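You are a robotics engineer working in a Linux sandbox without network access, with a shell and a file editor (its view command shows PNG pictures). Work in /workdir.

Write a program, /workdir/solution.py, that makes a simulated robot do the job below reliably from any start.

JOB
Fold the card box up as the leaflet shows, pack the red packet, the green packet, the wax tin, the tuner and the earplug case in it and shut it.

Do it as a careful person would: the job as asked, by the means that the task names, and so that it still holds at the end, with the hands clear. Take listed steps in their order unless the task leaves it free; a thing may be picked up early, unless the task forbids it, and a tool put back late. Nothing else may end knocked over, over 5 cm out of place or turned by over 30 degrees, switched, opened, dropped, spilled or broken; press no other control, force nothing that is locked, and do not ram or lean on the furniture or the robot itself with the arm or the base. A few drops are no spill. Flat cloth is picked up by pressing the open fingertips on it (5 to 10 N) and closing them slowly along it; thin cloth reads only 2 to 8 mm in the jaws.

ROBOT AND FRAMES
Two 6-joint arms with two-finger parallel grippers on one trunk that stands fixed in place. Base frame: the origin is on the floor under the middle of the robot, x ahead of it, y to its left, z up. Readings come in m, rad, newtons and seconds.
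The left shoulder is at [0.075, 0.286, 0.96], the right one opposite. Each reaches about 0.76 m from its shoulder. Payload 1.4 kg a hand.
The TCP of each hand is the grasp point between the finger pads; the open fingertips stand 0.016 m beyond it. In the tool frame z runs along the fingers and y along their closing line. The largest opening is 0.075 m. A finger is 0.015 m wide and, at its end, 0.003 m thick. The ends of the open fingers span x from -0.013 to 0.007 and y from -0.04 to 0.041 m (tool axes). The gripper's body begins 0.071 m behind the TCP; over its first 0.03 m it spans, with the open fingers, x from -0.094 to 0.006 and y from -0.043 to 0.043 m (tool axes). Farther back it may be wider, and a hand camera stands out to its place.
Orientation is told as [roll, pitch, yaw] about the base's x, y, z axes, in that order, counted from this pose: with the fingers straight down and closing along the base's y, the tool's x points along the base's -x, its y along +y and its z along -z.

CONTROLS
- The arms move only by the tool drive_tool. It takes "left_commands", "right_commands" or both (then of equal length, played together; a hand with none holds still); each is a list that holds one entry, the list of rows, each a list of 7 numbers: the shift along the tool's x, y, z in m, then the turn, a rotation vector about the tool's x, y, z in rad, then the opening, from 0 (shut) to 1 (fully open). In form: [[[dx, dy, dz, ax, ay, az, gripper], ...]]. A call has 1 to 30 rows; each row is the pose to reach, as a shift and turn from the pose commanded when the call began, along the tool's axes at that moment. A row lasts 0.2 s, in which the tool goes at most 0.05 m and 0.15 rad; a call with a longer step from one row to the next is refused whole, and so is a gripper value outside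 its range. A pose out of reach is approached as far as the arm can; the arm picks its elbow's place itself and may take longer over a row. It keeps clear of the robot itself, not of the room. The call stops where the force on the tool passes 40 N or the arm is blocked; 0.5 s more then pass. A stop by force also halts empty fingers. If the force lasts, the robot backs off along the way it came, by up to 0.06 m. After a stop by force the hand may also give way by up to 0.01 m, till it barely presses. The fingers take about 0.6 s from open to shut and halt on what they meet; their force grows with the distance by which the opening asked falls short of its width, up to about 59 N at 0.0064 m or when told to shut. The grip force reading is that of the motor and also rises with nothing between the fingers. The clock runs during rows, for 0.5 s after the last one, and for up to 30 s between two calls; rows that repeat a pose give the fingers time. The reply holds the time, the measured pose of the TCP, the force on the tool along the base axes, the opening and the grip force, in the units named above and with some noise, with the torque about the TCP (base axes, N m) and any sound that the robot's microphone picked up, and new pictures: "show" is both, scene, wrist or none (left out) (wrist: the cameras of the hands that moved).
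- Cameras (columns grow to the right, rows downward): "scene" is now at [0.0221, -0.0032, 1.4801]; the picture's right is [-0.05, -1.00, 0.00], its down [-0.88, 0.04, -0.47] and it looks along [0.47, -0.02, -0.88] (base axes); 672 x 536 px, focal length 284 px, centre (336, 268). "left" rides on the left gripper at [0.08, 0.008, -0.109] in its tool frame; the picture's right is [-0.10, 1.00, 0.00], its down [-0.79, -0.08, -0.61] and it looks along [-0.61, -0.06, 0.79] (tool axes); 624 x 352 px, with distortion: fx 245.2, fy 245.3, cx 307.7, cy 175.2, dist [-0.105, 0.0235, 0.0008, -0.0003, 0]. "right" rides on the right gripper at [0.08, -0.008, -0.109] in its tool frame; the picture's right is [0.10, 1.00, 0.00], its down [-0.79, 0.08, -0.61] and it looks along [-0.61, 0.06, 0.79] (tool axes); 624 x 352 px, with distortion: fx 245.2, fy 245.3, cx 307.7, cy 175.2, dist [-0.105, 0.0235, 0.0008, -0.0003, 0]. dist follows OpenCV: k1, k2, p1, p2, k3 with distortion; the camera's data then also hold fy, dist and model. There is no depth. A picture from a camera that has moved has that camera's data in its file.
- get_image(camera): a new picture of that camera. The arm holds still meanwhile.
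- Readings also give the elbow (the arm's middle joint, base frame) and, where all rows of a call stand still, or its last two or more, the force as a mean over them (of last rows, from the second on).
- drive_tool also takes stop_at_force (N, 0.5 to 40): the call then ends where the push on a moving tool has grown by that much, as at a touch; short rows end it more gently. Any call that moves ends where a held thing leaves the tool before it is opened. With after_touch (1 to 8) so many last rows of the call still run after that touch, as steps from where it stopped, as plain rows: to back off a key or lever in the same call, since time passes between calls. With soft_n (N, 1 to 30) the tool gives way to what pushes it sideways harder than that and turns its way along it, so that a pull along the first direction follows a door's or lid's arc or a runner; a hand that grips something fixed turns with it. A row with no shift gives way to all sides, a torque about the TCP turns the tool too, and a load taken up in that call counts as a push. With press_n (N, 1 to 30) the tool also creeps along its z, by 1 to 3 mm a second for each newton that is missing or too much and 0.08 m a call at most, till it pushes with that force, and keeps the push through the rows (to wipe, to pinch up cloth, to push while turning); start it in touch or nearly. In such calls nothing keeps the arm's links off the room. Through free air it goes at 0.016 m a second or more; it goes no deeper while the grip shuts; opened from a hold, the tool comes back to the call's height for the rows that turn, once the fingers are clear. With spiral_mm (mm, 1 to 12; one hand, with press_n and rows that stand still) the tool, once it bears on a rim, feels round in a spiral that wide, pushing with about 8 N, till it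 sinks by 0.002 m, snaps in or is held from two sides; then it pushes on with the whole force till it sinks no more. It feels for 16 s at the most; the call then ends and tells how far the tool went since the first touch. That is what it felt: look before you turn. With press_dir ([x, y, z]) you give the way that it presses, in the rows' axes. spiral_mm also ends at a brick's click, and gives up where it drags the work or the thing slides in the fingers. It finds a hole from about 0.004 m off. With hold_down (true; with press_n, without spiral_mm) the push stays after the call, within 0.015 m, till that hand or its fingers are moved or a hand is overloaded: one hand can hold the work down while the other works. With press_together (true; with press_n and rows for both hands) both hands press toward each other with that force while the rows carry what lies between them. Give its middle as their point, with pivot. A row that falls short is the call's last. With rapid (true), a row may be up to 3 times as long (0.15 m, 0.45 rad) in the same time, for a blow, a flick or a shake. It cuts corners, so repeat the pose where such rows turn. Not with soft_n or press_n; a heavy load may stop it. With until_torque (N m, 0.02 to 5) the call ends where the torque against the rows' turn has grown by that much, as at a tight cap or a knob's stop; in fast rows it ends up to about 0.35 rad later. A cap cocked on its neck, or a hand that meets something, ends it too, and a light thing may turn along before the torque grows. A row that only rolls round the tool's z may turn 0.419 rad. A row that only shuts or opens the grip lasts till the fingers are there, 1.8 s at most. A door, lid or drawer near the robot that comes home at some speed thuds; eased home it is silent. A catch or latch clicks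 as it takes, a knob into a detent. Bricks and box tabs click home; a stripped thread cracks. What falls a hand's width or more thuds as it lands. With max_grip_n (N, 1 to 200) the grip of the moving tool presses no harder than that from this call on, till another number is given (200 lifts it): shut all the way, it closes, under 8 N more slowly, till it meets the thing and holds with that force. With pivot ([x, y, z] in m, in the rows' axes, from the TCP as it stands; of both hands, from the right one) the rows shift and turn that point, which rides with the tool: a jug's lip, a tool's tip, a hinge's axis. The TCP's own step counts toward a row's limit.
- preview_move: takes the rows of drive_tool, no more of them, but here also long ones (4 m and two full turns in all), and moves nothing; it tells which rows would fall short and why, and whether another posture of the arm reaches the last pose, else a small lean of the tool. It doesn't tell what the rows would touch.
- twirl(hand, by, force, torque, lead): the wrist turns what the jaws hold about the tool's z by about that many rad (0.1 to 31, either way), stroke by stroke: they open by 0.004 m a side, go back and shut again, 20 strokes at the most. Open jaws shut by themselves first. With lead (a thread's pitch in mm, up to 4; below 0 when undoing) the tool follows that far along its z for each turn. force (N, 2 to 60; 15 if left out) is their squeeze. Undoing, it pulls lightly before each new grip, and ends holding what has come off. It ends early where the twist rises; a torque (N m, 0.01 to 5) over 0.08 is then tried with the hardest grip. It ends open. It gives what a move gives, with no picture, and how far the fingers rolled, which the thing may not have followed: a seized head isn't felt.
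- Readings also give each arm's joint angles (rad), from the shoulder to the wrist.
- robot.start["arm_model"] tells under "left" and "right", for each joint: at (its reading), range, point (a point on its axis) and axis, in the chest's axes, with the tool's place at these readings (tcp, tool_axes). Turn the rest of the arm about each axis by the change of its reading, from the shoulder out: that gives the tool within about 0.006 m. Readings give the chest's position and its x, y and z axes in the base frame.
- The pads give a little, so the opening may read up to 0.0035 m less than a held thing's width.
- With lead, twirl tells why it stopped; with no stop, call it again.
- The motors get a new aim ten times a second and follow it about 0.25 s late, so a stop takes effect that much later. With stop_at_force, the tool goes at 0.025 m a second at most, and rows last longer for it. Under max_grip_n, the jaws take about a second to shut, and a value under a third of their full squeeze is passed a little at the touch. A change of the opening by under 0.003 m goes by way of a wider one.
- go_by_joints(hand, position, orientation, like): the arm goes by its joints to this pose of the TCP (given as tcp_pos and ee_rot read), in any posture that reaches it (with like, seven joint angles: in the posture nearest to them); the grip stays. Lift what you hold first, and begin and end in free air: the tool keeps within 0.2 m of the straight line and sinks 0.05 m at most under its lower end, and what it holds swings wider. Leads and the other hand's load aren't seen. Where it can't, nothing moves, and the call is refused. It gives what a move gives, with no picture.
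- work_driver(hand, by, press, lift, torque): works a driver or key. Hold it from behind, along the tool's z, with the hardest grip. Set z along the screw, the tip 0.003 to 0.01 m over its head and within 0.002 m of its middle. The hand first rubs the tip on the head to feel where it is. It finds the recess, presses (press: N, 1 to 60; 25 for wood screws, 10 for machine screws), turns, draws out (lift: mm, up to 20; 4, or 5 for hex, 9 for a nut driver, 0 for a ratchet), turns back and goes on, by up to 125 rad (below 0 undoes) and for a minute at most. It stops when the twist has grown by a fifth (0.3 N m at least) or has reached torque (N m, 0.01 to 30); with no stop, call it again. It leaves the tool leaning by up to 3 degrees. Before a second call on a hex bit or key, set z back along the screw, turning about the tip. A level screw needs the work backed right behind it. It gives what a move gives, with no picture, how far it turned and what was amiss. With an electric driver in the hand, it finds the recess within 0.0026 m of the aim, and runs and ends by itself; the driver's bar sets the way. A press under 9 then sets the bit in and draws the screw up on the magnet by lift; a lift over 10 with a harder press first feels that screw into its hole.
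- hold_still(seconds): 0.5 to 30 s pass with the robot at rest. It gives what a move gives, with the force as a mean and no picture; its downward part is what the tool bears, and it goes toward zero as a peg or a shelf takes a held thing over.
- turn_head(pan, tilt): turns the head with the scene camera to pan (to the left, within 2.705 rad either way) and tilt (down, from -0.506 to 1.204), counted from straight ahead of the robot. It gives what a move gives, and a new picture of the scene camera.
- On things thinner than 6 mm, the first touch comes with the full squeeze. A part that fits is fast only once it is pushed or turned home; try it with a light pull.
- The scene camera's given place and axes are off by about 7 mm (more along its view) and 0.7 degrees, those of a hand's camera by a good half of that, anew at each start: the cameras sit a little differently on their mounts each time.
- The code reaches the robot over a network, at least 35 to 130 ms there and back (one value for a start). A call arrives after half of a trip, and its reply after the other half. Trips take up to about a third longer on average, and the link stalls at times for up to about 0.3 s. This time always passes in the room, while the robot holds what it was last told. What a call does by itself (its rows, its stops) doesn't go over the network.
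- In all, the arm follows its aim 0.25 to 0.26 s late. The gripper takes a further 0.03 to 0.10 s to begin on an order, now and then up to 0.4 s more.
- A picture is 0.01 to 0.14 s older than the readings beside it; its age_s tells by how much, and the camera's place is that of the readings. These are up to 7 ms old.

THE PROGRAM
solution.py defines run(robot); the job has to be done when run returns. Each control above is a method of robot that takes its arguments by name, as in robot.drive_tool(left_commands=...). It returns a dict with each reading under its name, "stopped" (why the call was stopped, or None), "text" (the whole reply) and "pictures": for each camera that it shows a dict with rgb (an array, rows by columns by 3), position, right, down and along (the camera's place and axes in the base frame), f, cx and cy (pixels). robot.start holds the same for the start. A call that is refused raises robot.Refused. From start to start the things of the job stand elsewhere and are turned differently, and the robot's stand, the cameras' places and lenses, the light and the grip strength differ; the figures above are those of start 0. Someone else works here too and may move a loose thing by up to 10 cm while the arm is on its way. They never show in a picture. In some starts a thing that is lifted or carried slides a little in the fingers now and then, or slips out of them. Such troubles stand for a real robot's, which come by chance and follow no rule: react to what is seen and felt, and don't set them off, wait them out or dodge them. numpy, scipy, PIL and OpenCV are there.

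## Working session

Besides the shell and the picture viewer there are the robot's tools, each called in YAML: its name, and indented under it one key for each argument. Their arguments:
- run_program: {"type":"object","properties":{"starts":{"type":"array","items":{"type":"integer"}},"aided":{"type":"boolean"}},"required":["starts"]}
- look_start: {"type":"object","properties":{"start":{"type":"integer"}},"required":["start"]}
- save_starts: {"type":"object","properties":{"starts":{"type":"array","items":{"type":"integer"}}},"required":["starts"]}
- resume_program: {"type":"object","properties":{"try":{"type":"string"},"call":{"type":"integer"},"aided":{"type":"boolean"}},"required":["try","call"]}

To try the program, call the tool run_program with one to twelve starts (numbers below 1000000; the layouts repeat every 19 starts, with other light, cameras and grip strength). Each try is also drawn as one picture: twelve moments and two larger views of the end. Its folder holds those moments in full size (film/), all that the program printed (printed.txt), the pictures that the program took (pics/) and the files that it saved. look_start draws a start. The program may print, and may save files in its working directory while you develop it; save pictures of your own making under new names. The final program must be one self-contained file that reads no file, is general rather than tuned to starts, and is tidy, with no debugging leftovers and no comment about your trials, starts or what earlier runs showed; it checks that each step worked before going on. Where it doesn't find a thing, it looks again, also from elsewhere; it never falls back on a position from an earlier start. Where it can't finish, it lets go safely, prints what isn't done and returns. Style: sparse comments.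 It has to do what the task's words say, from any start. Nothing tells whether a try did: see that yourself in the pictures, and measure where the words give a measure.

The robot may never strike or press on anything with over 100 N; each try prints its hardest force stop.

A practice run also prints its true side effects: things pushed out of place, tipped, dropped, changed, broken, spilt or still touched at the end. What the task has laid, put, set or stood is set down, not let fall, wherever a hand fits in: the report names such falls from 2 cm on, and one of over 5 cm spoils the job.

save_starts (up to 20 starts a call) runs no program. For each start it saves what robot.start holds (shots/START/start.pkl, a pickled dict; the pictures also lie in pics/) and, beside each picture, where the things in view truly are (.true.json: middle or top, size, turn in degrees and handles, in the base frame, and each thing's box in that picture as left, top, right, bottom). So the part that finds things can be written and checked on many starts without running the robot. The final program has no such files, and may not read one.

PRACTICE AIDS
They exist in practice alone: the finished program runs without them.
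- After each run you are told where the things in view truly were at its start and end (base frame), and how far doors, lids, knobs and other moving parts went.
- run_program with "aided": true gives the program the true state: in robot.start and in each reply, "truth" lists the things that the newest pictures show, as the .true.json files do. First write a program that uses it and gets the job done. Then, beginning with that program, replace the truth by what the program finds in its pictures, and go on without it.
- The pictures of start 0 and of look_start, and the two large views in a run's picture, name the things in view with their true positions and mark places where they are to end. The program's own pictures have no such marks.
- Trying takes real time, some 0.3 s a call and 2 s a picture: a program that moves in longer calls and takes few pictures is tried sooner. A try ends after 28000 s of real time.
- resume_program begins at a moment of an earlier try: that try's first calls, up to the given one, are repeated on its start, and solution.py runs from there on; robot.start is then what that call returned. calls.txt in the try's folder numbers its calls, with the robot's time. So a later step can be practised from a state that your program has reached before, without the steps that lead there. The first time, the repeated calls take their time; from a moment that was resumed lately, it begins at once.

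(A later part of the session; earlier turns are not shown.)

View /workdir/view/ends.png

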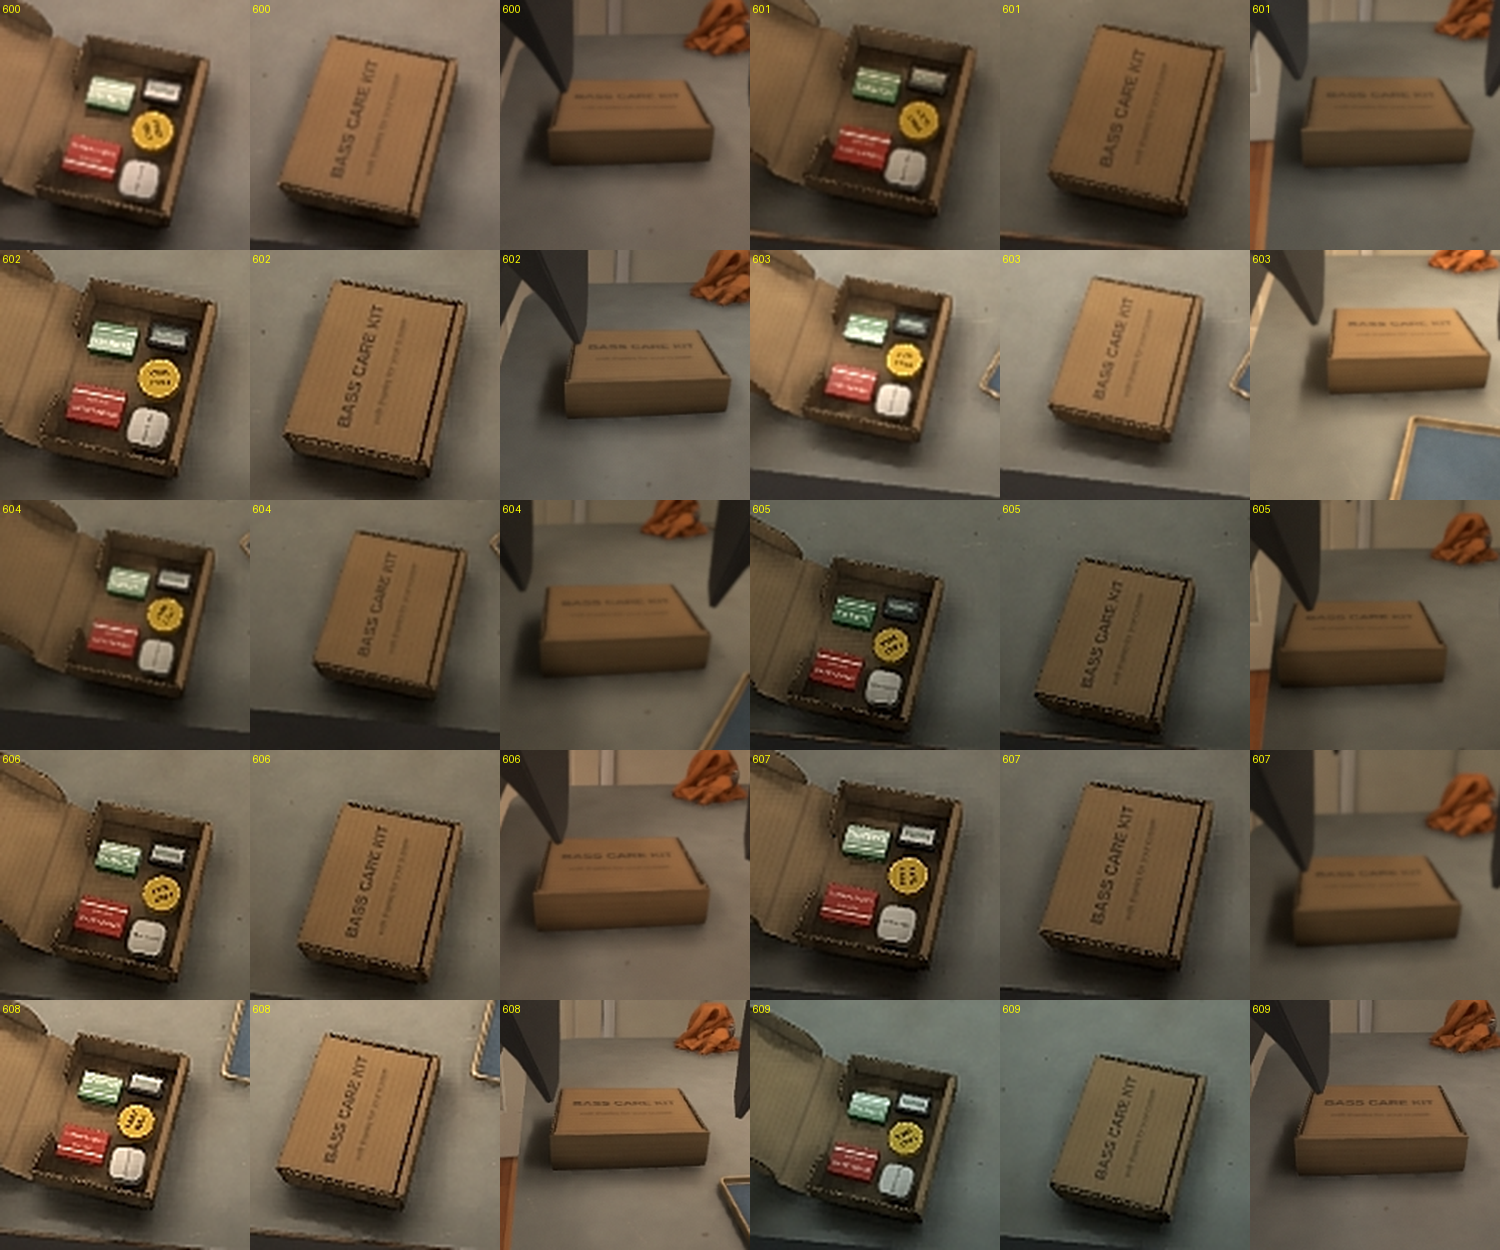

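run_program:
  starts: [610,611,612,613,614,615,616,617,618]

```text
start 610: the program ran to its end; ended at 1536 s after 591 calls; force stops 0; side effects: none; picture: runs/119_start610/film.png
truly, at the start (base frame, m): card box middle [0.442, 0.12, 0.721], turned -112.0 degrees; red packet middle [0.474, -0.256, 0.734], turned 98.0 degrees; card box inside top [0.444, 0.119, 0.723], turned -112.0 degrees; green packet middle [0.461, -0.168, 0.734], turned 98.0 degrees; wax tin middle [0.544, -0.248, 0.734], turned 98.0 degrees; tuner middle [0.53, -0.159, 0.734], turned 98.0 degrees; earplug case middle [0.604, -0.193, 0.734], turned 98.0 degrees; card box right front ear middle [0.311, 0.049, 0.721], turned to -0.0 degrees (shut 90.0, open 0.0); card box right side middle [0.401, 0.014, 0.721], turned to 0.0 degrees (shut 90.0, open 0.0); goods tray middle [0.537, -0.203, 0.726], turned 98.0 degrees; card box inner wall middle [0.307, 0.173, 0.721], turned to 0.0 degrees (shut 90.0, open 0.0); card box wall top middle [0.331, 0.164, 0.721], turned to -0.0 degrees (shut 90.0, open 0.0); card box front wall middle [0.355, 0.154, 0.721], turned to -0.0 degrees (shut 90.0, open 0.0); card box right back ear middle [0.488, -0.02, 0.721], turned to 0.0 degrees (shut 90.0, open 0.0); card box left front ear middle [0.394, 0.261, 0.721], turned to -0.0 degrees (shut 90.0, open 0.0); card box back wall middle [0.53, 0.085, 0.721], turned to -0.0 degrees (shut 90.0, open 0.0)
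truly, at the end (base frame, m): card box inside top [0.311, 0.128, 0.723], turned -6.0 degrees; card box wall top middle [0.303, 0.058, 0.766], turned to 90.8 degrees (shut 90.0, open 0.0); card box front wall middle [0.303, 0.055, 0.744], turned to 89.3 degrees (shut 90.0, open 0.0); card box back wall middle [0.318, 0.199, 0.744], turned to 87.3 degrees (shut 90.0, open 0.0); card box inner wall middle [0.304, 0.062, 0.744], turned to 88.3 degrees (shut 90.0, open 0.0); card box lid flap middle [0.304, 0.066, 0.744], turned to 85.0 degrees (shut 90.0, open 0.0); card box lid middle [0.311, 0.133, 0.764], turned to 94.5 degrees (shut 90.0, open 0.0); goods tray middle [0.537, -0.203, 0.726], turned 98.0 degrees; card box left lid wing middle [0.224, 0.14, 0.747], turned to 89.0 degrees (shut 90.0, open 0.0); card box left side middle [0.22, 0.136, 0.744], turned to 89.7 degrees (shut 90.0, open 0.0); card box right side middle [0.402, 0.116, 0.744], turned to 89.7 degrees (shut 90.0, open 0.0)
truly, parts that move: card box right front ear turns from 90 (shut) to 0 (open) degrees: -0 at the start, -5.3 to 127.7 on the way, 89.6 at the end; card box right side turns from 90 (shut) to 0 (open) degrees: 0 at the start, -0.1 to 138.2 on the way, 89.7 at the end; card box inner wall turns from 90 (shut) to 0 (open) degrees: 0 at the start, 0 to 110.2 on the way, 88.3 at the end; card box wall top turns from 90 (shut) to 0 (open) degrees: -0 at the start, -0 to 111.3 on the way, 90.8 at the end; card box front wall turns from 90 (shut) to 0 (open) degrees: -0 at the start, -0.2 to 93.8 on the way, 89.3 at the end; card box right back ear turns from 90 (shut) to 0 (open) degrees: 0 at the start, -5.5 to 148.2 on the way, 89.4 at the end; card box left front ear turns from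 90 (shut) to 0 (open) degrees: -0 at the start, -6.3 to 128.2 on the way, 89.6 at the end; card box back wall turns from 90 (shut) to 0 (open) degrees: -0 at the start, -1.6 to 90.7 on the way, 87.3 at the end
The box is folded, packed and shut.

start 611: the program ran to its end; ended at 1472 s after 566 calls; force stops 0; side effects: none; picture: runs/119_start611/film.png
truly, at the start (base frame, m): card box middle [0.402, 0.137, 0.721], turned -92.0 degrees; red packet middle [0.425, -0.271, 0.734], turned 124.0 degrees; card box inside top [0.404, 0.137, 0.723], turned -92.0 degrees; green packet middle [0.376, -0.197, 0.734], turned 124.0 degrees; wax tin middle [0.485, -0.234, 0.734], turned 124.0 degrees; tuner middle [0.434, -0.159, 0.734], turned 124.0 degrees; earplug case middle [0.516, -0.158, 0.734], turned 124.0 degrees; card box right front ear middle [0.303, 0.025, 0.721], turned to -0.0 degrees (shut 90.0, open 0.0); card box front wall middle [0.308, 0.139, 0.721], turned to -0.0 degrees (shut 90.0, open 0.0); card box wall top middle [0.282, 0.14, 0.721], turned to -0.0 degrees (shut 90.0, open 0.0); card box inner wall middle [0.257, 0.14, 0.721], turned to 0.0 degrees (shut 90.0, open 0.0); card box right side middle [0.399, 0.022, 0.721], turned to 0.0 degrees (shut 90.0, open 0.0); card box left front ear middle [0.309, 0.253, 0.721], turned to -0.0 degrees (shut 90.0, open 0.0); card box right back ear middle [0.493, 0.02, 0.721], turned to 0.0 degrees (shut 90.0, open 0.0); card box back wall middle [0.497, 0.134, 0.721], turned to -0.0 degrees (shut 90.0, open 0.0); card box left side middle [0.405, 0.251, 0.721], turned to 0.0 degrees (shut 90.0, open 0.0)
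truly, at the end (base frame, m): card box middle [0.33, 0.127, 0.721], turned -6.0 degrees; card box inside top [0.33, 0.128, 0.723], turned -6.0 degrees; goods tray middle [0.459, -0.196, 0.726], turned 124.0 degrees; card box wall top middle [0.323, 0.059, 0.766], turned to 90.7 degrees (shut 90.0, open 0.0); card box back wall middle [0.337, 0.199, 0.744], turned to 87.3 degrees (shut 90.0, open 0.0); card box front wall middle [0.322, 0.055, 0.744], turned to 89.3 degrees (shut 90.0, open 0.0); card box inner wall middle [0.323, 0.062, 0.744], turned to 88.4 degrees (shut 90.0, open 0.0); card box lid flap middle [0.324, 0.067, 0.745], turned to 85.3 degrees (shut 90.0, open 0.0); card box lid middle [0.331, 0.134, 0.765], turned to 94.3 degrees (shut 90.0, open 0.0); card box left lid wing middle [0.243, 0.141, 0.748], turned to 89.0 degrees (shut 90.0, open 0.0); card box left side middle [0.239, 0.136, 0.744], turned to 89.5 degrees (shut 90.0, open 0.0); card box right side middle [0.421, 0.117, 0.744], turned to 89.5 degrees (shut 90.0, open 0.0)
truly, parts that move: card box right front ear turns from 90 (shut) to 0 (open) degrees: -0 at the start, -5.8 to 123.7 on the way, 89.6 at the end; card box front wall turns from 90 (shut) to 0 (open) degrees: -0 at the start, -0.2 to 93.6 on the way, 89.3 at the end; card box wall top turns from 90 (shut) to 0 (open) degrees: -0 at the start, -0 to 109.2 on the way, 90.7 at the end; card box inner wall turns from 90 (shut) to 0 (open) degrees: 0 at the start, 0 to 110.6 on the way, 88.4 at the end; card box right side turns from 90 (shut) to 0 (open) degrees: 0 at the start, 0 to 138.6 on the way, 89.5 at the end; card box left front ear turns from 90 (shut) to 0 (open) degrees: -0 at the start, -5.8 to 126.9 on the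 way, 89.6 at the end; card box right back ear turns from 90 (shut) to 0 (open) degrees: 0 at the start, -6 to 149.2 on the way, 89.4 at the end; card box back wall turns from 90 (shut) to 0 (open) degrees: -0 at the start, -1.6 to 90.7 on the way, 87.3 at the end
packing the tuner: it is not to be seen
The box is folded, packed and shut.

start 612: the program ran to its end; ended at 1680 s after 638 calls; force stops 0; side effects: none; picture: runs/119_start612/film.png
truly, at the start (base frame, m): card box middle [0.444, 0.169, 0.721], turned -102.0 degrees; red packet middle [0.593, -0.152, 0.734], turned -20.0 degrees; card box inside top [0.446, 0.168, 0.723], turned -102.0 degrees; green packet middle [0.677, -0.182, 0.734], turned -20.0 degrees; wax tin middle [0.568, -0.217, 0.734], turned -20.0 degrees; tuner middle [0.652, -0.247, 0.734], turned -20.0 degrees; earplug case middle [0.587, -0.296, 0.734], turned -20.0 degrees; card box right front ear middle [0.326, 0.077, 0.721], turned to -0.0 degrees (shut 90.0, open 0.0); card box inner wall middle [0.302, 0.198, 0.721], turned to 0.0 degrees (shut 90.0, open 0.0); card box wall top middle [0.326, 0.193, 0.721], turned to -0.0 degrees (shut 90.0, open 0.0); card box right side middle [0.421, 0.057, 0.721], turned to 0.0 degrees (shut 90.0, open 0.0); card box front wall middle [0.352, 0.188, 0.721], turned to -0.0 degrees (shut 90.0, open 0.0); goods tray middle [0.61, -0.232, 0.726], turned -20.0 degrees; card box right back ear middle [0.513, 0.038, 0.721], turned to 0.0 degrees (shut 90.0, open 0.0); card box left front ear middle [0.372, 0.3, 0.721], turned to -0.0 degrees (shut 90.0, open 0.0); card box back wall middle [0.536, 0.15, 0.721], turned to -0.0 degrees (shut 90.0, open 0.0)
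truly, at the end (base frame, m): card box middle [0.328, 0.122, 0.721], turned -7.0 degrees; card box inside top [0.329, 0.124, 0.723], turned -7.0 degrees; card box wall top middle [0.321, 0.054, 0.767], turned to 82.1 degrees (shut 90.0, open 0.0); card box front wall middle [0.32, 0.051, 0.744], turned to 89.4 degrees (shut 90.0, open 0.0); card box inner wall middle [0.321, 0.058, 0.745], turned to 96.9 degrees (shut 90.0, open 0.0); card box lid flap middle [0.321, 0.062, 0.746], turned to 85.8 degrees (shut 90.0, open 0.0); card box back wall middle [0.337, 0.194, 0.744], turned to 87.3 degrees (shut 90.0, open 0.0); card box lid middle [0.329, 0.129, 0.765], turned to 93.9 degrees (shut 90.0, open 0.0); card box left side middle [0.237, 0.133, 0.744], turned to 89.4 degrees (shut 90.0, open 0.0); card box left lid wing middle [0.243, 0.137, 0.748], turned to 89.7 degrees (shut 90.0, open 0.0); card box right side middle [0.42, 0.111, 0.744], turned to 89.4 degrees (shut 90.0, open 0.0); goods tray middle [0.61, -0.232, 0.726], turned -20.0 degrees
truly, parts that move: card box right front ear turns from 90 (shut) to 0 (open) degrees: -0 at the start, -5.8 to 125.8 on the way, 89.6 at the end; card box inner wall turns from 90 (shut) to 0 (open) degrees: 0 at the start, 0 to 111.2 on the way, 96.9 at the end; card box wall top turns from 90 (shut) to 0 (open) degrees: -0 at the start, -0 to 115.4 on the way, 82.1 at the end; card box right side turns from 90 (shut) to 0 (open) degrees: 0 at the start, 0 to 138.6 on the way, 89.4 at the end; card box front wall turns from 90 (shut) to 0 (open) degrees: -0 at the start, -0.2 to 93.5 on the way, 89.4 at the end; card box right back ear turns from 90 (shut) to 0 (open) degrees: 0 at the start, -6 to 150.3 on the way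, 89.6 at the end; card box left front ear turns from 90 (shut) to 0 (open) degrees: -0 at the start, -5.7 to 127.2 on the way, 89.6 at the end; card box back wall turns from 90 (shut) to 0 (open) degrees: -0 at the start, -1.4 to 90.7 on the way, 87.3 at the end
The box is folded, packed and shut.

start 613: the program ran to its end; ended at 1353 s after 539 calls; force stops 0; side effects: none; picture: runs/119_start613/film.png
truly, at the start (base frame, m): card box middle [0.406, 0.172, 0.721], turned -83.0 degrees; red packet middle [0.496, -0.045, 0.734], turned -81.0 degrees; card box inside top [0.408, 0.172, 0.723], turned -83.0 degrees; green packet middle [0.511, -0.133, 0.734], turned -81.0 degrees; wax tin middle [0.427, -0.055, 0.734], turned -81.0 degrees; tuner middle [0.441, -0.144, 0.734], turned -81.0 degrees; earplug case middle [0.367, -0.11, 0.734], turned -81.0 degrees; card box front wall middle [0.312, 0.161, 0.721], turned to -0.0 degrees (shut 90.0, open 0.0); card box wall top middle [0.287, 0.158, 0.721], turned to -0.0 degrees (shut 90.0, open 0.0); card box right front ear middle [0.324, 0.048, 0.721], turned to -0.0 degrees (shut 90.0, open 0.0); card box inner wall middle [0.261, 0.155, 0.721], turned to 0.0 degrees (shut 90.0, open 0.0); card box right side middle [0.42, 0.059, 0.721], turned to 0.0 degrees (shut 90.0, open 0.0); card box left front ear middle [0.296, 0.274, 0.721], turned to -0.0 degrees (shut 90.0, open 0.0); card box left side middle [0.392, 0.286, 0.721], turned to 0.0 degrees (shut 90.0, open 0.0); card box back wall middle [0.5, 0.183, 0.721], turned to -0.0 degrees (shut 90.0, open 0.0); card box right back ear middle [0.513, 0.07, 0.721], turned to 0.0 degrees (shut 90.0, open 0.0)
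truly, at the end (base frame, m): card box middle [0.345, 0.123, 0.721], turned -5.0 degrees; card box inside top [0.346, 0.125, 0.723], turned -5.0 degrees; goods tray middle [0.434, -0.099, 0.726], turned -81.0 degrees; card box wall top middle [0.34, 0.055, 0.766], turned to 91.3 degrees (shut 90.0, open 0.0); card box front wall middle [0.339, 0.052, 0.744], turned to 89.4 degrees (shut 90.0, open 0.0); card box inner wall middle [0.34, 0.059, 0.744], turned to 87.8 degrees (shut 90.0, open 0.0); card box lid flap middle [0.34, 0.063, 0.743], turned to 84.6 degrees (shut 90.0, open 0.0); card box back wall middle [0.352, 0.196, 0.744], turned to 87.4 degrees (shut 90.0, open 0.0); card box lid middle [0.346, 0.13, 0.764], turned to 95.0 degrees (shut 90.0, open 0.0); card box left side middle [0.254, 0.131, 0.744], turned to 89.7 degrees (shut 90.0, open 0.0); card box left lid wing middle [0.259, 0.136, 0.747], turned to 89.2 degrees (shut 90.0, open 0.0); card box right side middle [0.437, 0.115, 0.744], turned to 89.7 degrees (shut 90.0, open 0.0)
truly, parts that move: card box front wall turns from 90 (shut) to 0 (open) degrees: -0 at the start, -0.3 to 93.8 on the way, 89.4 at the end; card box wall top turns from 90 (shut) to 0 (open) degrees: -0 at the start, -0 to 118.6 on the way, 91.3 at the end; card box right front ear turns from 90 (shut) to 0 (open) degrees: -0 at the start, -5.5 to 122.6 on the way, 89.6 at the end; card box inner wall turns from 90 (shut) to 0 (open) degrees: 0 at the start, 0 to 110.8 on the way, 87.8 at the end; card box right side turns from 90 (shut) to 0 (open) degrees: 0 at the start, 0 to 138.4 on the way, 89.7 at the end; card box left front ear turns from 90 (shut) to 0 (open) degrees: -0 at the start, -5.6 to 125.4 on the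 way, 89.6 at the end; card box left side turns from 90 (shut) to 0 (open) degrees: 0 at the start, 0 to 138.4 on the way, 89.7 at the end; card box back wall turns from 90 (shut) to 0 (open) degrees: -0 at the start, -1.8 to 90.6 on the way, 87.4 at the end
The box is folded, packed and shut.

start 614: the program ran to its end; ended at 1511 s after 599 calls; force stops 0; side effects: none; picture: runs/119_start614/film.png
truly, at the start (base frame, m): card box middle [0.347, 0.179, 0.721], turned -74.0 degrees; red packet middle [0.553, -0.138, 0.734], turned -120.0 degrees; card box inside top [0.349, 0.179, 0.723], turned -74.0 degrees; green packet middle [0.509, -0.216, 0.734], turned -120.0 degrees; wax tin middle [0.494, -0.102, 0.734], turned -120.0 degrees; tuner middle [0.449, -0.18, 0.734], turned -120.0 degrees; earplug case middle [0.412, -0.108, 0.734], turned -120.0 degrees; goods tray middle [0.471, -0.141, 0.726], turned -120.0 degrees; card box front wall middle [0.257, 0.152, 0.721], turned to -0.0 degrees (shut 90.0, open 0.0); card box wall top middle [0.232, 0.145, 0.721], turned to -0.0 degrees (shut 90.0, open 0.0); card box right side middle [0.379, 0.069, 0.721], turned to 0.0 degrees (shut 90.0, open 0.0); card box right front ear middle [0.286, 0.042, 0.721], turned to -0.0 degrees (shut 90.0, open 0.0); card box inner wall middle [0.207, 0.138, 0.721], turned to 0.0 degrees (shut 90.0, open 0.0); card box back wall middle [0.438, 0.205, 0.721], turned to -0.0 degrees (shut 90.0, open 0.0); card box left side middle [0.316, 0.288, 0.721], turned to 0.0 degrees (shut 90.0, open 0.0); card box left front ear middle [0.223, 0.261, 0.721], turned to -0.0 degrees (shut 90.0, open 0.0)
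truly, at the end (base frame, m): card box middle [0.347, 0.122, 0.721], turned -6.0 degrees; card box inside top [0.347, 0.123, 0.723], turned -6.0 degrees; card box wall top middle [0.339, 0.053, 0.767], turned to 89.0 degrees (shut 90.0, open 0.0); goods tray middle [0.471, -0.141, 0.726], turned -120.0 degrees; card box front wall middle [0.339, 0.05, 0.744], turned to 89.3 degrees (shut 90.0, open 0.0); card box inner wall middle [0.34, 0.057, 0.745], turned to 90.1 degrees (shut 90.0, open 0.0); card box lid flap middle [0.34, 0.062, 0.744], turned to 85.3 degrees (shut 90.0, open 0.0); card box back wall middle [0.355, 0.194, 0.744], turned to 87.4 degrees (shut 90.0, open 0.0); card box lid middle [0.348, 0.129, 0.765], turned to 94.3 degrees (shut 90.0, open 0.0); card box left lid wing middle [0.261, 0.136, 0.748], turned to 88.5 degrees (shut 90.0, open 0.0); card box left side middle [0.256, 0.132, 0.744], turned to 89.6 degrees (shut 90.0, open 0.0); card box right side middle [0.438, 0.111, 0.744], turned to 89.6 degrees (shut 90.0, open 0.0); orange t-shirt middle [0.648, 0.672, 0.755], its own corners (two of the hem, then the upper outer ends) [[0.653, 0.752, 0.722], [0.671, 0.677, 0.721], [0.55, 0.655, 0.721], [0.721, 0.732, 0.723]], the middle of its top edge [0.596, 0.58, 0.722], 17% lying open
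truly, parts that move: card box front wall turns from 90 (shut) to 0 (open) degrees: -0 at the start, -0.2 to 93.5 on the way, 89.3 at the end; card box wall top turns from 90 (shut) to 0 (open) degrees: -0 at the start, -0 to 103.4 on the way, 89 at the end; card box right side turns from 90 (shut) to 0 (open) degrees: 0 at the start, -0.1 to 138.5 on the way, 89.6 at the end; card box right front ear turns from 90 (shut) to 0 (open) degrees: -0 at the start, -5.7 to 124.4 on the way, 89.6 at the end; card box inner wall turns from 90 (shut) to 0 (open) degrees: 0 at the start, 0 to 110.9 on the way, 90.1 at the end; card box back wall turns from 90 (shut) to 0 (open) degrees: -0 at the start, -1.7 to 90.6 on the way, 87.4 at the end; card box left side turns from 90 (shut) to 0 (open) degrees: 0 at the start, 0 to 138.3 on the way, 89.6 at the end; card box left front ear turns from 90 (shut) to 0 (open) degrees: -0 at the start, -5.4 to 127.8 on the way, 89.6 at the end
locking the front wall: stopped in row 12 (right hand): the arm was blocked; the commanded pose is now the measured one
The box is folded, packed and shut.

start 615: the program ran to its end; ended at 1284 s after 649 calls; force stops 0; side effects: none; picture: runs/119_start615/film.png
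truly, at the start (base frame, m): card box middle [0.386, 0.158, 0.721], turned -97.0 degrees; red packet middle [0.536, -0.289, 0.734], turned -156.0 degrees; card box inside top [0.388, 0.158, 0.723], turned -97.0 degrees; green packet middle [0.455, -0.325, 0.734], turned -156.0 degrees; wax tin middle [0.509, -0.224, 0.734], turned -156.0 degrees; tuner middle [0.427, -0.261, 0.734], turned -156.0 degrees; earplug case middle [0.441, -0.18, 0.734], turned -156.0 degrees; card box right front ear middle [0.277, 0.056, 0.721], turned to -0.0 degrees (shut 90.0, open 0.0); card box right side middle [0.373, 0.045, 0.721], turned to 0.0 degrees (shut 90.0, open 0.0); card box front wall middle [0.292, 0.169, 0.721], turned to -0.0 degrees (shut 90.0, open 0.0); card box wall top middle [0.267, 0.172, 0.721], turned to -0.0 degrees (shut 90.0, open 0.0); card box inner wall middle [0.241, 0.175, 0.721], turned to 0.0 degrees (shut 90.0, open 0.0); card box right back ear middle [0.466, 0.034, 0.721], turned to 0.0 degrees (shut 90.0, open 0.0); card box back wall middle [0.48, 0.147, 0.721], turned to -0.0 degrees (shut 90.0, open 0.0); card box left front ear middle [0.303, 0.283, 0.721], turned to -0.0 degrees (shut 90.0, open 0.0); card box left side middle [0.399, 0.272, 0.721], turned to 0.0 degrees (shut 90.0, open 0.0)
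truly, at the end (base frame, m): card box middle [0.351, 0.154, 0.721], turned -20.0 degrees; red packet middle [0.536, -0.289, 0.734], turned -156.0 degrees; card box inside top [0.351, 0.155, 0.723], turned -20.0 degrees; green packet middle [0.455, -0.325, 0.734], turned -156.0 degrees; wax tin middle [0.509, -0.224, 0.734], turned -156.0 degrees; tuner middle [0.427, -0.261, 0.734], turned -156.0 degrees; earplug case middle [0.441, -0.18, 0.734], turned -156.0 degrees; card box left lid wing middle [0.315, 0.364, 0.722], turned to 0.5 degrees (shut 90.0, open 0.0); card box left back ear middle [0.293, 0.274, 0.744], turned to 1.1 degrees (shut 90.0, open 0.0); card box lid flap middle [0.441, 0.406, 0.722], turned to 1.2 degrees (shut 90.0, open 0.0); card box lid middle [0.412, 0.326, 0.722], turned to -0.4 degrees (shut 90.0, open 0.0); card box wall top middle [0.317, 0.059, 0.76], turned to 29.4 degrees (shut 90.0, open 0.0); card box back wall middle [0.382, 0.243, 0.722], turned to 0.3 degrees (shut 90.0, open 0.0); card box inner wall middle [0.323, 0.077, 0.773], turned to 72.0 degrees (shut 90.0, open 0.0); card box left side middle [0.261, 0.186, 0.744], turned to 81.7 degrees (shut 90.0, open 0.0); card box front wall middle [0.322, 0.073, 0.739], turned to 50.6 degrees (shut 90.0, open 0.0)
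truly, parts that move: card box right front ear turns from 90 (shut) to 0 (open) degrees: -0 at the start, -5.5 to 119.3 on the way, 80.7 at the end; card box right side turns from 90 (shut) to 0 (open) degrees: 0 at the start, 0 to 138.3 on the way, 81.9 at the end; card box front wall turns from 90 (shut) to 0 (open) degrees: -0 at the start, -0.2 to 94.4 on the way, 50.6 at the end; card box wall top turns from 90 (shut) to 0 (open) degrees: -0 at the start, -0.7 to 113.9 on the way, 29.4 at the end; card box inner wall turns from 90 (shut) to 0 (open) degrees: 0 at the start, 0 to 126.2 on the way, 72 at the end; card box right back ear turns from 90 (shut) to 0 (open) degrees: 0 at the start, -5.7 to 2 on the way, -0.8 at the end; card box back wall turns from 90 (shut) to 0 (open) degrees: -0 at the start, -0.7 to 2.6 on the way, 0.3 at the end; card box left front ear turns from 90 (shut) to 0 (open) degrees: -0 at the start, -4.5 to 125 on the way, 88 at the end
Gave up at: locking the front wall. Not done: folding the box up, packing, shutting.

start 616: the program ran to its end; ended at 1496 s after 561 calls; force stops 0; side effects: none; picture: runs/119_start616/film.png
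truly, at the start (base frame, m): card box middle [0.394, 0.086, 0.721], turned -12.0 degrees; red packet middle [0.486, -0.279, 0.734], turned -125.0 degrees; card box inside top [0.395, 0.087, 0.723], turned -12.0 degrees; green packet middle [0.435, -0.352, 0.734], turned -125.0 degrees; wax tin middle [0.43, -0.237, 0.734], turned -125.0 degrees; tuner middle [0.378, -0.311, 0.734], turned -125.0 degrees; earplug case middle [0.348, -0.235, 0.734], turned -125.0 degrees; card box left front ear middle [0.262, 0.015, 0.721], turned to -0.0 degrees (shut 90.0, open 0.0); card box left side middle [0.283, 0.11, 0.721], turned to 0.0 degrees (shut 90.0, open 0.0); card box front wall middle [0.374, -0.006, 0.721], turned to -0.0 degrees (shut 90.0, open 0.0); card box wall top middle [0.369, -0.032, 0.721], turned to -0.0 degrees (shut 90.0, open 0.0); card box inner wall middle [0.363, -0.057, 0.721], turned to 0.0 degrees (shut 90.0, open 0.0); goods tray middle [0.404, -0.274, 0.726], turned -125.0 degrees; card box left back ear middle [0.303, 0.201, 0.721], turned to 0.0 degrees (shut 90.0, open 0.0); card box back wall middle [0.415, 0.178, 0.721], turned to -0.0 degrees (shut 90.0, open 0.0); card box right front ear middle [0.485, -0.033, 0.721], turned to -0.0 degrees (shut 90.0, open 0.0)
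truly, at the end (base frame, m): card box middle [0.347, 0.13, 0.721], turned -6.0 degrees; card box inside top [0.347, 0.132, 0.723], turned -6.0 degrees; card box wall top middle [0.34, 0.062, 0.767], turned to 88.2 degrees (shut 90.0, open 0.0); goods tray middle [0.404, -0.274, 0.726], turned -125.0 degrees; card box front wall middle [0.34, 0.059, 0.744], turned to 89.3 degrees (shut 90.0, open 0.0); card box inner wall middle [0.341, 0.066, 0.745], turned to 90.9 degrees (shut 90.0, open 0.0); card box lid flap middle [0.341, 0.07, 0.744], turned to 85.2 degrees (shut 90.0, open 0.0); card box back wall middle [0.354, 0.203, 0.744], turned to 87.5 degrees (shut 90.0, open 0.0); card box left lid wing middle [0.261, 0.144, 0.747], turned to 88.7 degrees (shut 90.0, open 0.0); card box lid middle [0.348, 0.137, 0.764], turned to 94.5 degrees (shut 90.0, open 0.0); card box left side middle [0.256, 0.139, 0.744], turned to 89.7 degrees (shut 90.0, open 0.0); card box right side middle [0.438, 0.122, 0.744], turned to 89.7 degrees (shut 90.0, open 0.0); orange t-shirt middle [0.648, 0.522, 0.755], its own corners (two of the hem, then the upper outer ends) [[0.653, 0.602, 0.722], [0.671, 0.527, 0.721], [0.55, 0.506, 0.721], [0.721, 0.582, 0.723]], the middle of its top edge [0.596, 0.43, 0.722], 17% lying open
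truly, parts that move: card box left front ear turns from 90 (shut) to 0 (open) degrees: -0 at the start, -5.8 to 128.5 on the way, 89.6 at the end; card box left side turns from 90 (shut) to 0 (open) degrees: 0 at the start, 0 to 138.5 on the way, 89.7 at the end; card box front wall turns from 90 (shut) to 0 (open) degrees: -0 at the start, -0.3 to 93.7 on the way, 89.3 at the end; card box wall top turns from 90 (shut) to 0 (open) degrees: -0 at the start, -0.1 to 99.8 on the way, 88.2 at the end; card box inner wall turns from 90 (shut) to 0 (open) degrees: 0 at the start, 0 to 110.2 on the way, 90.9 at the end; card box left back ear turns from 90 (shut) to 0 (open) degrees: 0 at the start, -6 to 163.8 on the way, 90.6 at the end; card box back wall turns from 90 (shut) to 0 (open) degrees: -0 at the start, -1.4 to 90.7 on the way, 87.5 at the end; card box right front ear turns from 90 (shut) to 0 (open) degrees: -0 at the start, -5.4 to 121.9 on the way, 89.6 at the end
The box is folded, packed and shut.

start 617: the program ran to its end; ended at 1575 s after 603 calls; force stops 0; side effects: none; picture: runs/119_start617/film.png
truly, at the start (base frame, m): card box middle [0.437, 0.201, 0.721], turned -30.0 degrees; red packet middle [0.368, -0.073, 0.734], turned 24.0 degrees; card box inside top [0.438, 0.202, 0.723], turned -30.0 degrees; green packet middle [0.449, -0.036, 0.734], turned 24.0 degrees; wax tin middle [0.395, -0.138, 0.734], turned 24.0 degrees; tuner middle [0.477, -0.101, 0.734], turned 24.0 degrees; earplug case middle [0.464, -0.181, 0.734], turned 24.0 degrees; card box front wall middle [0.39, 0.119, 0.721], turned to -0.0 degrees (shut 90.0, open 0.0); card box left front ear middle [0.29, 0.174, 0.721], turned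 to -0.0 degrees (shut 90.0, open 0.0); card box wall top middle [0.377, 0.097, 0.721], turned to -0.0 degrees (shut 90.0, open 0.0); goods tray middle [0.436, -0.119, 0.726], turned 24.0 degrees; card box left side middle [0.338, 0.258, 0.721], turned to 0.0 degrees (shut 90.0, open 0.0); card box inner wall middle [0.364, 0.075, 0.721], turned to 0.0 degrees (shut 90.0, open 0.0); card box right front ear middle [0.487, 0.06, 0.721], turned to -0.0 degrees (shut 90.0, open 0.0); card box back wall middle [0.484, 0.282, 0.721], turned to -0.0 degrees (shut 90.0, open 0.0); card box left back ear middle [0.386, 0.339, 0.721], turned to 0.0 degrees (shut 90.0, open 0.0)
truly, at the end (base frame, m): card box middle [0.337, 0.12, 0.721], turned -6.0 degrees; card box inside top [0.337, 0.122, 0.723], turned -6.0 degrees; goods tray middle [0.436, -0.119, 0.726], turned 24.0 degrees; card box wall top middle [0.329, 0.052, 0.766], turned to 91.7 degrees (shut 90.0, open 0.0); card box front wall middle [0.329, 0.049, 0.744], turned to 89.4 degrees (shut 90.0, open 0.0); card box inner wall middle [0.33, 0.056, 0.744], turned to 87.4 degrees (shut 90.0, open 0.0); card box lid flap middle [0.33, 0.06, 0.743], turned to 84.7 degrees (shut 90.0, open 0.0); card box back wall middle [0.345, 0.193, 0.744], turned to 87.4 degrees (shut 90.0, open 0.0); card box lid middle [0.338, 0.127, 0.764], turned to 94.9 degrees (shut 90.0, open 0.0); card box left side middle [0.246, 0.13, 0.744], turned to 89.7 degrees (shut 90.0, open 0.0); card box left lid wing middle [0.251, 0.135, 0.747], turned to 90.0 degrees (shut 90.0, open 0.0); card box right side middle [0.428, 0.11, 0.744], turned to 89.7 degrees (shut 90.0, open 0.0)
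truly, parts that move: card box front wall turns from 90 (shut) to 0 (open) degrees: -0 at the start, -0.2 to 93.7 on the way, 89.4 at the end; card box left front ear turns from 90 (shut) to 0 (open) degrees: -0 at the start, -6.1 to 123.8 on the way, 89.6 at the end; card box wall top turns from 90 (shut) to 0 (open) degrees: -0 at the start, -0 to 116.1 on the way, 91.7 at the end; card box left side turns from 90 (shut) to 0 (open) degrees: 0 at the start, 0 to 138.7 on the way, 89.7 at the end; card box inner wall turns from 90 (shut) to 0 (open) degrees: 0 at the start, 0 to 110.4 on the way, 87.4 at the end; card box right front ear turns from 90 (shut) to 0 (open) degrees: -0 at the start, -5.6 to 125.6 on the way, 89.6 at the end; card box back wall turns from 90 (shut) to 0 (open) degrees: -0 at the start, -1.9 to 90.7 on the way, 87.4 at the end; card box left back ear turns from 90 (shut) to 0 (open) degrees: 0 at the start, -6.3 to 160.4 on the way, 89.7 at the end
The box is folded, packed and shut.

start 618: the program ran to its end; ended at 1581 s after 601 calls; force stops 0; side effects: none; picture: runs/119_start618/film.png
truly, at the start (base frame, m): card box middle [0.501, 0.121, 0.721], turned 4.0 degrees; red packet middle [0.498, -0.215, 0.734], turned 45.0 degrees; card box inside top [0.501, 0.122, 0.723], turned 4.0 degrees; green packet middle [0.561, -0.152, 0.734], turned 45.0 degrees; wax tin middle [0.546, -0.266, 0.734], turned 45.0 degrees; tuner middle [0.61, -0.202, 0.734], turned 45.0 degrees; earplug case middle [0.626, -0.282, 0.734], turned 45.0 degrees; card box left front ear middle [0.394, 0.016, 0.721], turned to -0.0 degrees (shut 90.0, open 0.0); card box left side middle [0.387, 0.113, 0.721], turned to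 0.0 degrees (shut 90.0, open 0.0); card box left back ear middle [0.381, 0.206, 0.721], turned to 0.0 degrees (shut 90.0, open 0.0); card box front wall middle [0.507, 0.027, 0.721], turned to -0.0 degrees (shut 90.0, open 0.0); card box wall top middle [0.509, 0.001, 0.721], turned to -0.0 degrees (shut 90.0, open 0.0); card box inner wall middle [0.511, -0.025, 0.721], turned to 0.0 degrees (shut 90.0, open 0.0); goods tray middle [0.578, -0.234, 0.726], turned 45.0 degrees; card box back wall middle [0.495, 0.215, 0.721], turned to -0.0 degrees (shut 90.0, open 0.0); card box left lid wing middle [0.385, 0.299, 0.721], turned to 0.0 degrees (shut 90.0, open 0.0)
truly, at the end (base frame, m): card box middle [0.334, 0.127, 0.721], turned -7.0 degrees; card box inside top [0.335, 0.129, 0.723], turned -7.0 degrees; card box wall top middle [0.326, 0.059, 0.767], turned to 89.1 degrees (shut 90.0, open 0.0); card box front wall middle [0.326, 0.056, 0.744], turned to 89.3 degrees (shut 90.0, open 0.0); card box inner wall middle [0.327, 0.063, 0.744], turned to 89.9 degrees (shut 90.0, open 0.0); card box lid flap middle [0.327, 0.067, 0.745], turned to 85.3 degrees (shut 90.0, open 0.0); card box back wall middle [0.343, 0.199, 0.744], turned to 87.3 degrees (shut 90.0, open 0.0); card box lid middle [0.335, 0.134, 0.765], turned to 94.3 degrees (shut 90.0, open 0.0); card box left lid wing middle [0.248, 0.142, 0.748], turned to 89.1 degrees (shut 90.0, open 0.0); card box left side middle [0.243, 0.138, 0.744], turned to 89.5 degrees (shut 90.0, open 0.0); card box right side middle [0.426, 0.116, 0.744], turned to 89.5 degrees (shut 90.0, open 0.0); goods tray middle [0.578, -0.234, 0.726], turned 45.0 degrees
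truly, parts that move: card box left front ear turns from 90 (shut) to 0 (open) degrees: -0 at the start, -5.9 to 126.3 on the way, 89.6 at the end; card box left side turns from 90 (shut) to 0 (open) degrees: 0 at the start, -0.1 to 138.6 on the way, 89.5 at the end; card box left back ear turns from 90 (shut) to 0 (open) degrees: 0 at the start, -6.1 to 161.3 on the way, 89.7 at the end; card box front wall turns from 90 (shut) to 0 (open) degrees: -0 at the start, -0.2 to 93.7 on the way, 89.3 at the end; card box wall top turns from 90 (shut) to 0 (open) degrees: -0 at the start, -0 to 103.8 on the way, 89.1 at the end; card box inner wall turns from 90 (shut) to 0 (open) degrees: 0 at the start, 0 to 110.9 on the way, 89.9 at the end; card box back wall turns from 90 (shut) to 0 (open) degrees: -0 at the start, -1.6 to 90.8 on the way, 87.3 at the end; card box left lid wing turns from 90 (shut) to 0 (open) degrees: 0 at the start, 0 to 150.6 on the way, 89.1 at the end
The box is folded, packed and shut.
```

```bash
cd /workdir && cat runs/119_start615/printed.txt; ls runs/119_start615 ; ls runs/119_start615/pics | wc -l; ls src; wc -l src/*; grep -n "def " src/p*.py | sed -n 1,200p
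```

```text
Gave up at: locking the front wall. Not done: folding the box up, packing, shutting.
calls.txt
film
film.png
pics
printed.txt
solution.py
238
p1_arm.py
p2_motion.py
p3_box.py
p4_vision.py
p4b_track.py
p5_moves.py
p5b_push.py
p6_job.py
p7_goods.py
p8_main.py
  200 src/p1_arm.py
  170 src/p2_motion.py
  139 src/p3_box.py
  216 src/p4_vision.py
   82 src/p4b_track.py
   92 src/p5_moves.py
   86 src/p5b_push.py
  542 src/p6_job.py
  166 src/p7_goods.py
  138 src/p8_main.py
 1831 total
src/p1_arm.py:34:def vec(*v):
src/p1_arm.py:38:def unit(v):
src/p1_arm.py:42:def rotv(v):
src/p1_arm.py:46:def rotvec(R):
src/p1_arm.py:50:def rx(deg):
src/p1_arm.py:54:def ry(deg):
src/p1_arm.py:58:def rz(deg):
src/p1_arm.py:62:def wrap(deg, period=360):
src/p1_arm.py:66:def cross(a, b):
src/p1_arm.py:77:    def __init__(self, name):
src/p1_arm.py:84:    def root(self):
src/p1_arm.py:88:    def drift(self):
src/p1_arm.py:94:    def tucked(self):
src/p1_arm.py:98:    def bearing(self, p):
src/p1_arm.py:101:    def joints(self, p, R):
src/p1_arm.py:118:    def chain(self, q):
src/p1_arm.py:122:        def way(a):
src/p1_arm.py:134:    def levers(self, q):
src/p1_arm.py:142:    def placed(self, q, levers, error):
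src/p1_arm.py:147:    def camera(self, p, R, error):
src/p1_arm.py:150:    def real(self, p, R):
src/p1_arm.py:154:    def read(self, p, R):
src/p1_arm.py:159:    def margin(self, p, R):
src/p1_arm.py:162:    def as_far_as(self, poses, retreat=0.0):
src/p1_arm.py:166:    def pushing(self, pose, force, at, torque=np.zeros(3)):
src/p1_arm.py:176:    def spheres(self, p, R, gap):
src/p1_arm.py:191:    def room(self, p, R, gap=OPENING):
src/p1_arm.py:198:    def ease(self, pose):
src/p2_motion.py:11:    def __init__(self, robot):
src/p2_motion.py:23:    def reading(self, h):
src/p2_motion.py:26:    def pose(self, h):
src/p2_motion.py:29:    def aim(self, h):
src/p2_motion.py:32:    def gap(self, h):
src/p2_motion.py:35:    def squeeze(self, h):
src/p2_motion.py:38:    def rows(self, paths, speed, turn):
src/p2_motion.py:53:    def move(self, paths, speed=0.2, turn=0.65, wait=0, anyhow=False, carrying=False, **options):
src/p2_motion.py:70:    def drive(self, rows, options):
src/p2_motion.py:89:    def listen(self):
src/p2_motion.py:92:    def hold(self, seconds):
src/p2_motion.py:96:    def go(self, h, *poses, **options):
src/p2_motion.py:99:    def travel(self, h, pose, over=0.08, **options):
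src/p2_motion.py:115:    def settle(self, h, pose, within=0.001, **options):
src/p2_motion.py:127:    def park(self, h, aside=False):
src/p2_motion.py:143:    def withdraw(self):
src/p2_motion.py:155:    def camera(self, h, p, R):
src/p2_motion.py:160:    def picture(self, name):
src/p3_box.py:3:def mirrored(half):
src/p3_box.py:7:def panel_table():
src/p3_box.py:36:def edge_points(name, step=0.005):
src/p3_box.py:50:def lineage(name):
src/p3_box.py:62:    def __init__(self, x, y, yaw, **folds):
src/p3_box.py:66:    def __getitem__(self, key):
src/p3_box.py:69:    def changed(self, changes):
src/p3_box.py:73:    def place(self):
src/p3_box.py:77:    def height(self):
src/p3_box.py:81:    def closure(self):
src/p3_box.py:85:    def rim(self):
src/p3_box.py:91:    def frame(self, name='floor'):
src/p3_box.py:99:    def corners(self, name):
src/p3_box.py:103:    def motion(self, key, points, panels):
src/p3_box.py:112:    def at(self, x, y, z):
src/p3_box.py:116:    def edges(self, eye):
src/p3_box.py:129:    def depth(self, eye, points):
src/p4_vision.py:6:    def __init__(self, picture):
src/p4_vision.py:17:    def project(self, points, nudge=np.zeros(6)):
src/p4_vision.py:27:    def shift(self, nudge):
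src/p4_vision.py:30:    def sees(self, pixels):
src/p4_vision.py:34:    def hide(self, spheres):
src/p4_vision.py:41:    def shade(self):
src/p4_vision.py:45:    def ridges(self):
src/p4_vision.py:48:    def plan(self, image, low, high, step, z):
src/p4_vision.py:54:def sample(image, pixels):
src/p4_vision.py:60:def edge_field(shade):
src/p4_vision.py:68:def find_outline(view, box, turns, pull=0.0):
src/p4_vision.py:90:def edges_in(view, box):
src/p4_vision.py:100:def match_edges(view, box, reach):
src/p4_vision.py:118:def align_camera(view, box, shift, turn, reaches):
src/p4_vision.py:132:def swing_camera(view, box):
src/p4_vision.py:137:    def contrast(nudge):
src/p4_vision.py:144:def gripper_mask(views):
src/p4_vision.py:153:def survey_poses(arm, box, count):
src/p4_vision.py:174:def fit_arm(arm, sightings):
src/p4_vision.py:176:    def misfit(error):
src/p4_vision.py:193:def calibrate(hands, h, box):
src/p4b_track.py:6:def refine(views, box, spreads, reaches):
src/p4b_track.py:27:def silhouette(view, box):
src/p4b_track.py:34:def card_map(view, box):
src/p4b_track.py:43:def support(views, maps, box):
src/p4b_track.py:53:def track(views, box, unsure, loose):
src/p4b_track.py:69:def track_lid(views, box):
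src/p5_moves.py:3:def tool_axes(fingers, closing):
src/p5_moves.py:7:def tip_pose(tips, fingers, closing, gap):
src/p5_moves.py:11:def raised(pose, by):
src/p5_moves.py:15:def backed(pose, by):
src/p5_moves.py:19:def opened(pose, gap):
src/p5_moves.py:23:def off_table(pose):
src/p5_moves.py:29:def swing(start, end, step=12):
src/p5_moves.py:36:    def __init__(self, arm, box, name, spot, length, slant=None):
src/p5_moves.py:45:    def ray(self, angle):
src/p5_moves.py:48:    def hand(self, tips, angle, gap, slant=None):
src/p5_moves.py:53:    def pinch(self, angle, press, spare=0.0):
src/p5_moves.py:61:    def grip(self, angle, radius, gap=0.0):
src/p5_moves.py:66:def carried(pose, box, places):
src/p5_moves.py:78:def station(arm, spot, bearing, radius, yaw):
src/p5_moves.py:84:def on_inner_wall(crease, front, top, inner, reach, off=0.0):
src/p5_moves.py:90:def sprung(angle):
src/p5b_push.py:8:    def __init__(self, view, box):
src/p5b_push.py:19:    def cells(self, points):
src/p5b_push.py:22:    def gap(self, points):
src/p5b_push.py:26:    def crowding(self, places, rim):
src/p5b_push.py:31:def spread_out(places, points):
src/p5b_push.py:37:def pushes():
src/p5b_push.py:52:def plan_push(arm, box, clutter):
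src/p5b_push.py:80:def off_first_station(arm, places):
src/p6_job.py:11:    def __init__(self, robot):
src/p6_job.py:17:    def left(self):
src/p6_job.py:21:    def right(self):
src/p6_job.py:24:    def achieve(self, what, creases, done, action, tries=12):
src/p6_job.py:40:    def recover(self):
src/p6_job.py:47:    def expect(self, changes):
src/p6_job.py:50:    def watch(self):
src/p6_job.py:55:    def look(self, changes=None):
src/p6_job.py:67:    def look_at_lid(self):
src/p6_job.py:71:    def find_flat(self):
src/p6_job.py:93:    def learn_arm(self, h):
src/p6_job.py:107:    def push_blank(self):
src/p6_job.py:118:    def lay_blank(self):
src/p6_job.py:129:    def crease(self, name, spot, length=0.0):
src/p6_job.py:132:    def lift_flap(self, crease, to=55, spare=0.005):
src/p6_job.py:148:    def grasp(self, *path):
src/p6_job.py:153:    def take_flap(self, crease, rest):
src/p6_job.py:167:    def let_go(self, h, gap=0.025):
src/p6_job.py:171:    def fold_flap(self, name, spot, length, to, most, slant=None, dip=0):
src/p6_job.py:192:    def slide_box(self, *places):
src/p6_job.py:202:        def ease(pose):
src/p6_job.py:218:    def bring(self, place, within=0.02):
src/p6_job.py:227:            def cost(aside):
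src/p6_job.py:233:    def near_arm(self, x, y, yaw, least=0.295):
src/p6_job.py:237:    def pin(self, h, y, press):
src/p6_job.py:249:    def fold_side(self, s):
src/p6_job.py:257:    def swing_ear(self, side, end):
src/p6_job.py:263:        def compass(angle, press):
src/p6_job.py:280:    def curl_front(self):
src/p6_job.py:295:        def curling(angle, push, radius=0.03, gap=0.02):
src/p6_job.py:315:    def hold_side(self, side, press):
src/p6_job.py:325:    def seat_front(self):
src/p6_job.py:329:        def over(height, gap, turn=0):
src/p6_job.py:343:    def roll_front(self):
src/p6_job.py:355:        def raising(front, push):
src/p6_job.py:359:        def rolling(top, inner, angle):
src/p6_job.py:364:        def astride(height, width, gap, slant=-18):
src/p6_job.py:367:        def lean(pose, push, press, **options):
src/p6_job.py:396:    def fold_tuck(self):
src/p6_job.py:400:    def fold_wing(self, s):
src/p6_job.py:404:    def lid_spot(self, hinge, back, lid, radius):
src/p6_job.py:407:    def tipping(self, back, lid, push, radius=0.115, gap=0.0):
src/p6_job.py:414:    def stand_lid(self):
src/p6_job.py:421:    def raise_back(self):
src/p6_job.py:431:        def grip(back):
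src/p6_job.py:452:    def free_lid(self):
src/p6_job.py:463:    def unwedge_lid(self):
src/p6_job.py:468:        def spread(angle, gap, press):
src/p6_job.py:476:    def shut(self):
src/p6_job.py:481:        def on_lid(lid, push, backing=0, clear=0.0):
src/p6_job.py:487:        def on_flap(lid, flap, push):
src/p6_job.py:492:        def short_of(lid):
src/p6_job.py:526:    def fold_up(self):
src/p6_job.py:527:        def fold(name, least, action, *arguments):
src/p7_goods.py:12:    def __init__(self, name, place, yaw, score=0.0):
src/p7_goods.py:16:    def outline(self, height=TALL):
src/p7_goods.py:22:    def grip(self, heading, lean, gap):
src/p7_goods.py:26:    def lies_near(self, other):
src/p7_goods.py:29:    def lies_in(self, box):
src/p7_goods.py:32:    def clears_lid(self, box, spare):
src/p7_goods.py:37:def slot(box, name):
src/p7_goods.py:41:def table_colour(view):
src/p7_goods.py:47:def likeness(view, grey, name):
src/p7_goods.py:57:def find_tray(view):
src/p7_goods.py:63:def stencils(eye, thing, step, half):
src/p7_goods.py:79:def match_thing(view, colour, levels, thing, reach, step, turn, by_edges):
src/p7_goods.py:93:def nearest(places, spots):
src/p7_goods.py:97:def find_thing(view, grey, thing, reach, likely, occupied=()):
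src/p7_goods.py:114:def clearance(arm, pose, tops):
src/p7_goods.py:125:def box_tops(box):
src/p7_goods.py:131:def carrying_path(arm, box, thing, goal, pick, put):
src/p7_goods.py:143:def plan_packing(arm, box, thing, others, closing):
src/p7_goods.py:149:    def merit(at, turn, lean, gap):
src/p8_main.py:3:def plainly_seen(things):
src/p8_main.py:10:    def __init__(self, robot):
src/p8_main.py:15:    def prepare(self):
src/p8_main.py:21:    def seek(self, camera, things, reach):
src/p8_main.py:32:    def record(self, name, thing):
src/p8_main.py:40:    def find_goods(self):
src/p8_main.py:56:    def approach(self, name):
src/p8_main.py:76:    def pack(self, name):
src/p8_main.py:102:    def recover(self):
src/p8_main.py:107:    def fill(self):
src/p8_main.py:112:    def work_lid(self):
src/p8_main.py:124:    def close(self):
src/p8_main.py:128:def run(robot):
```

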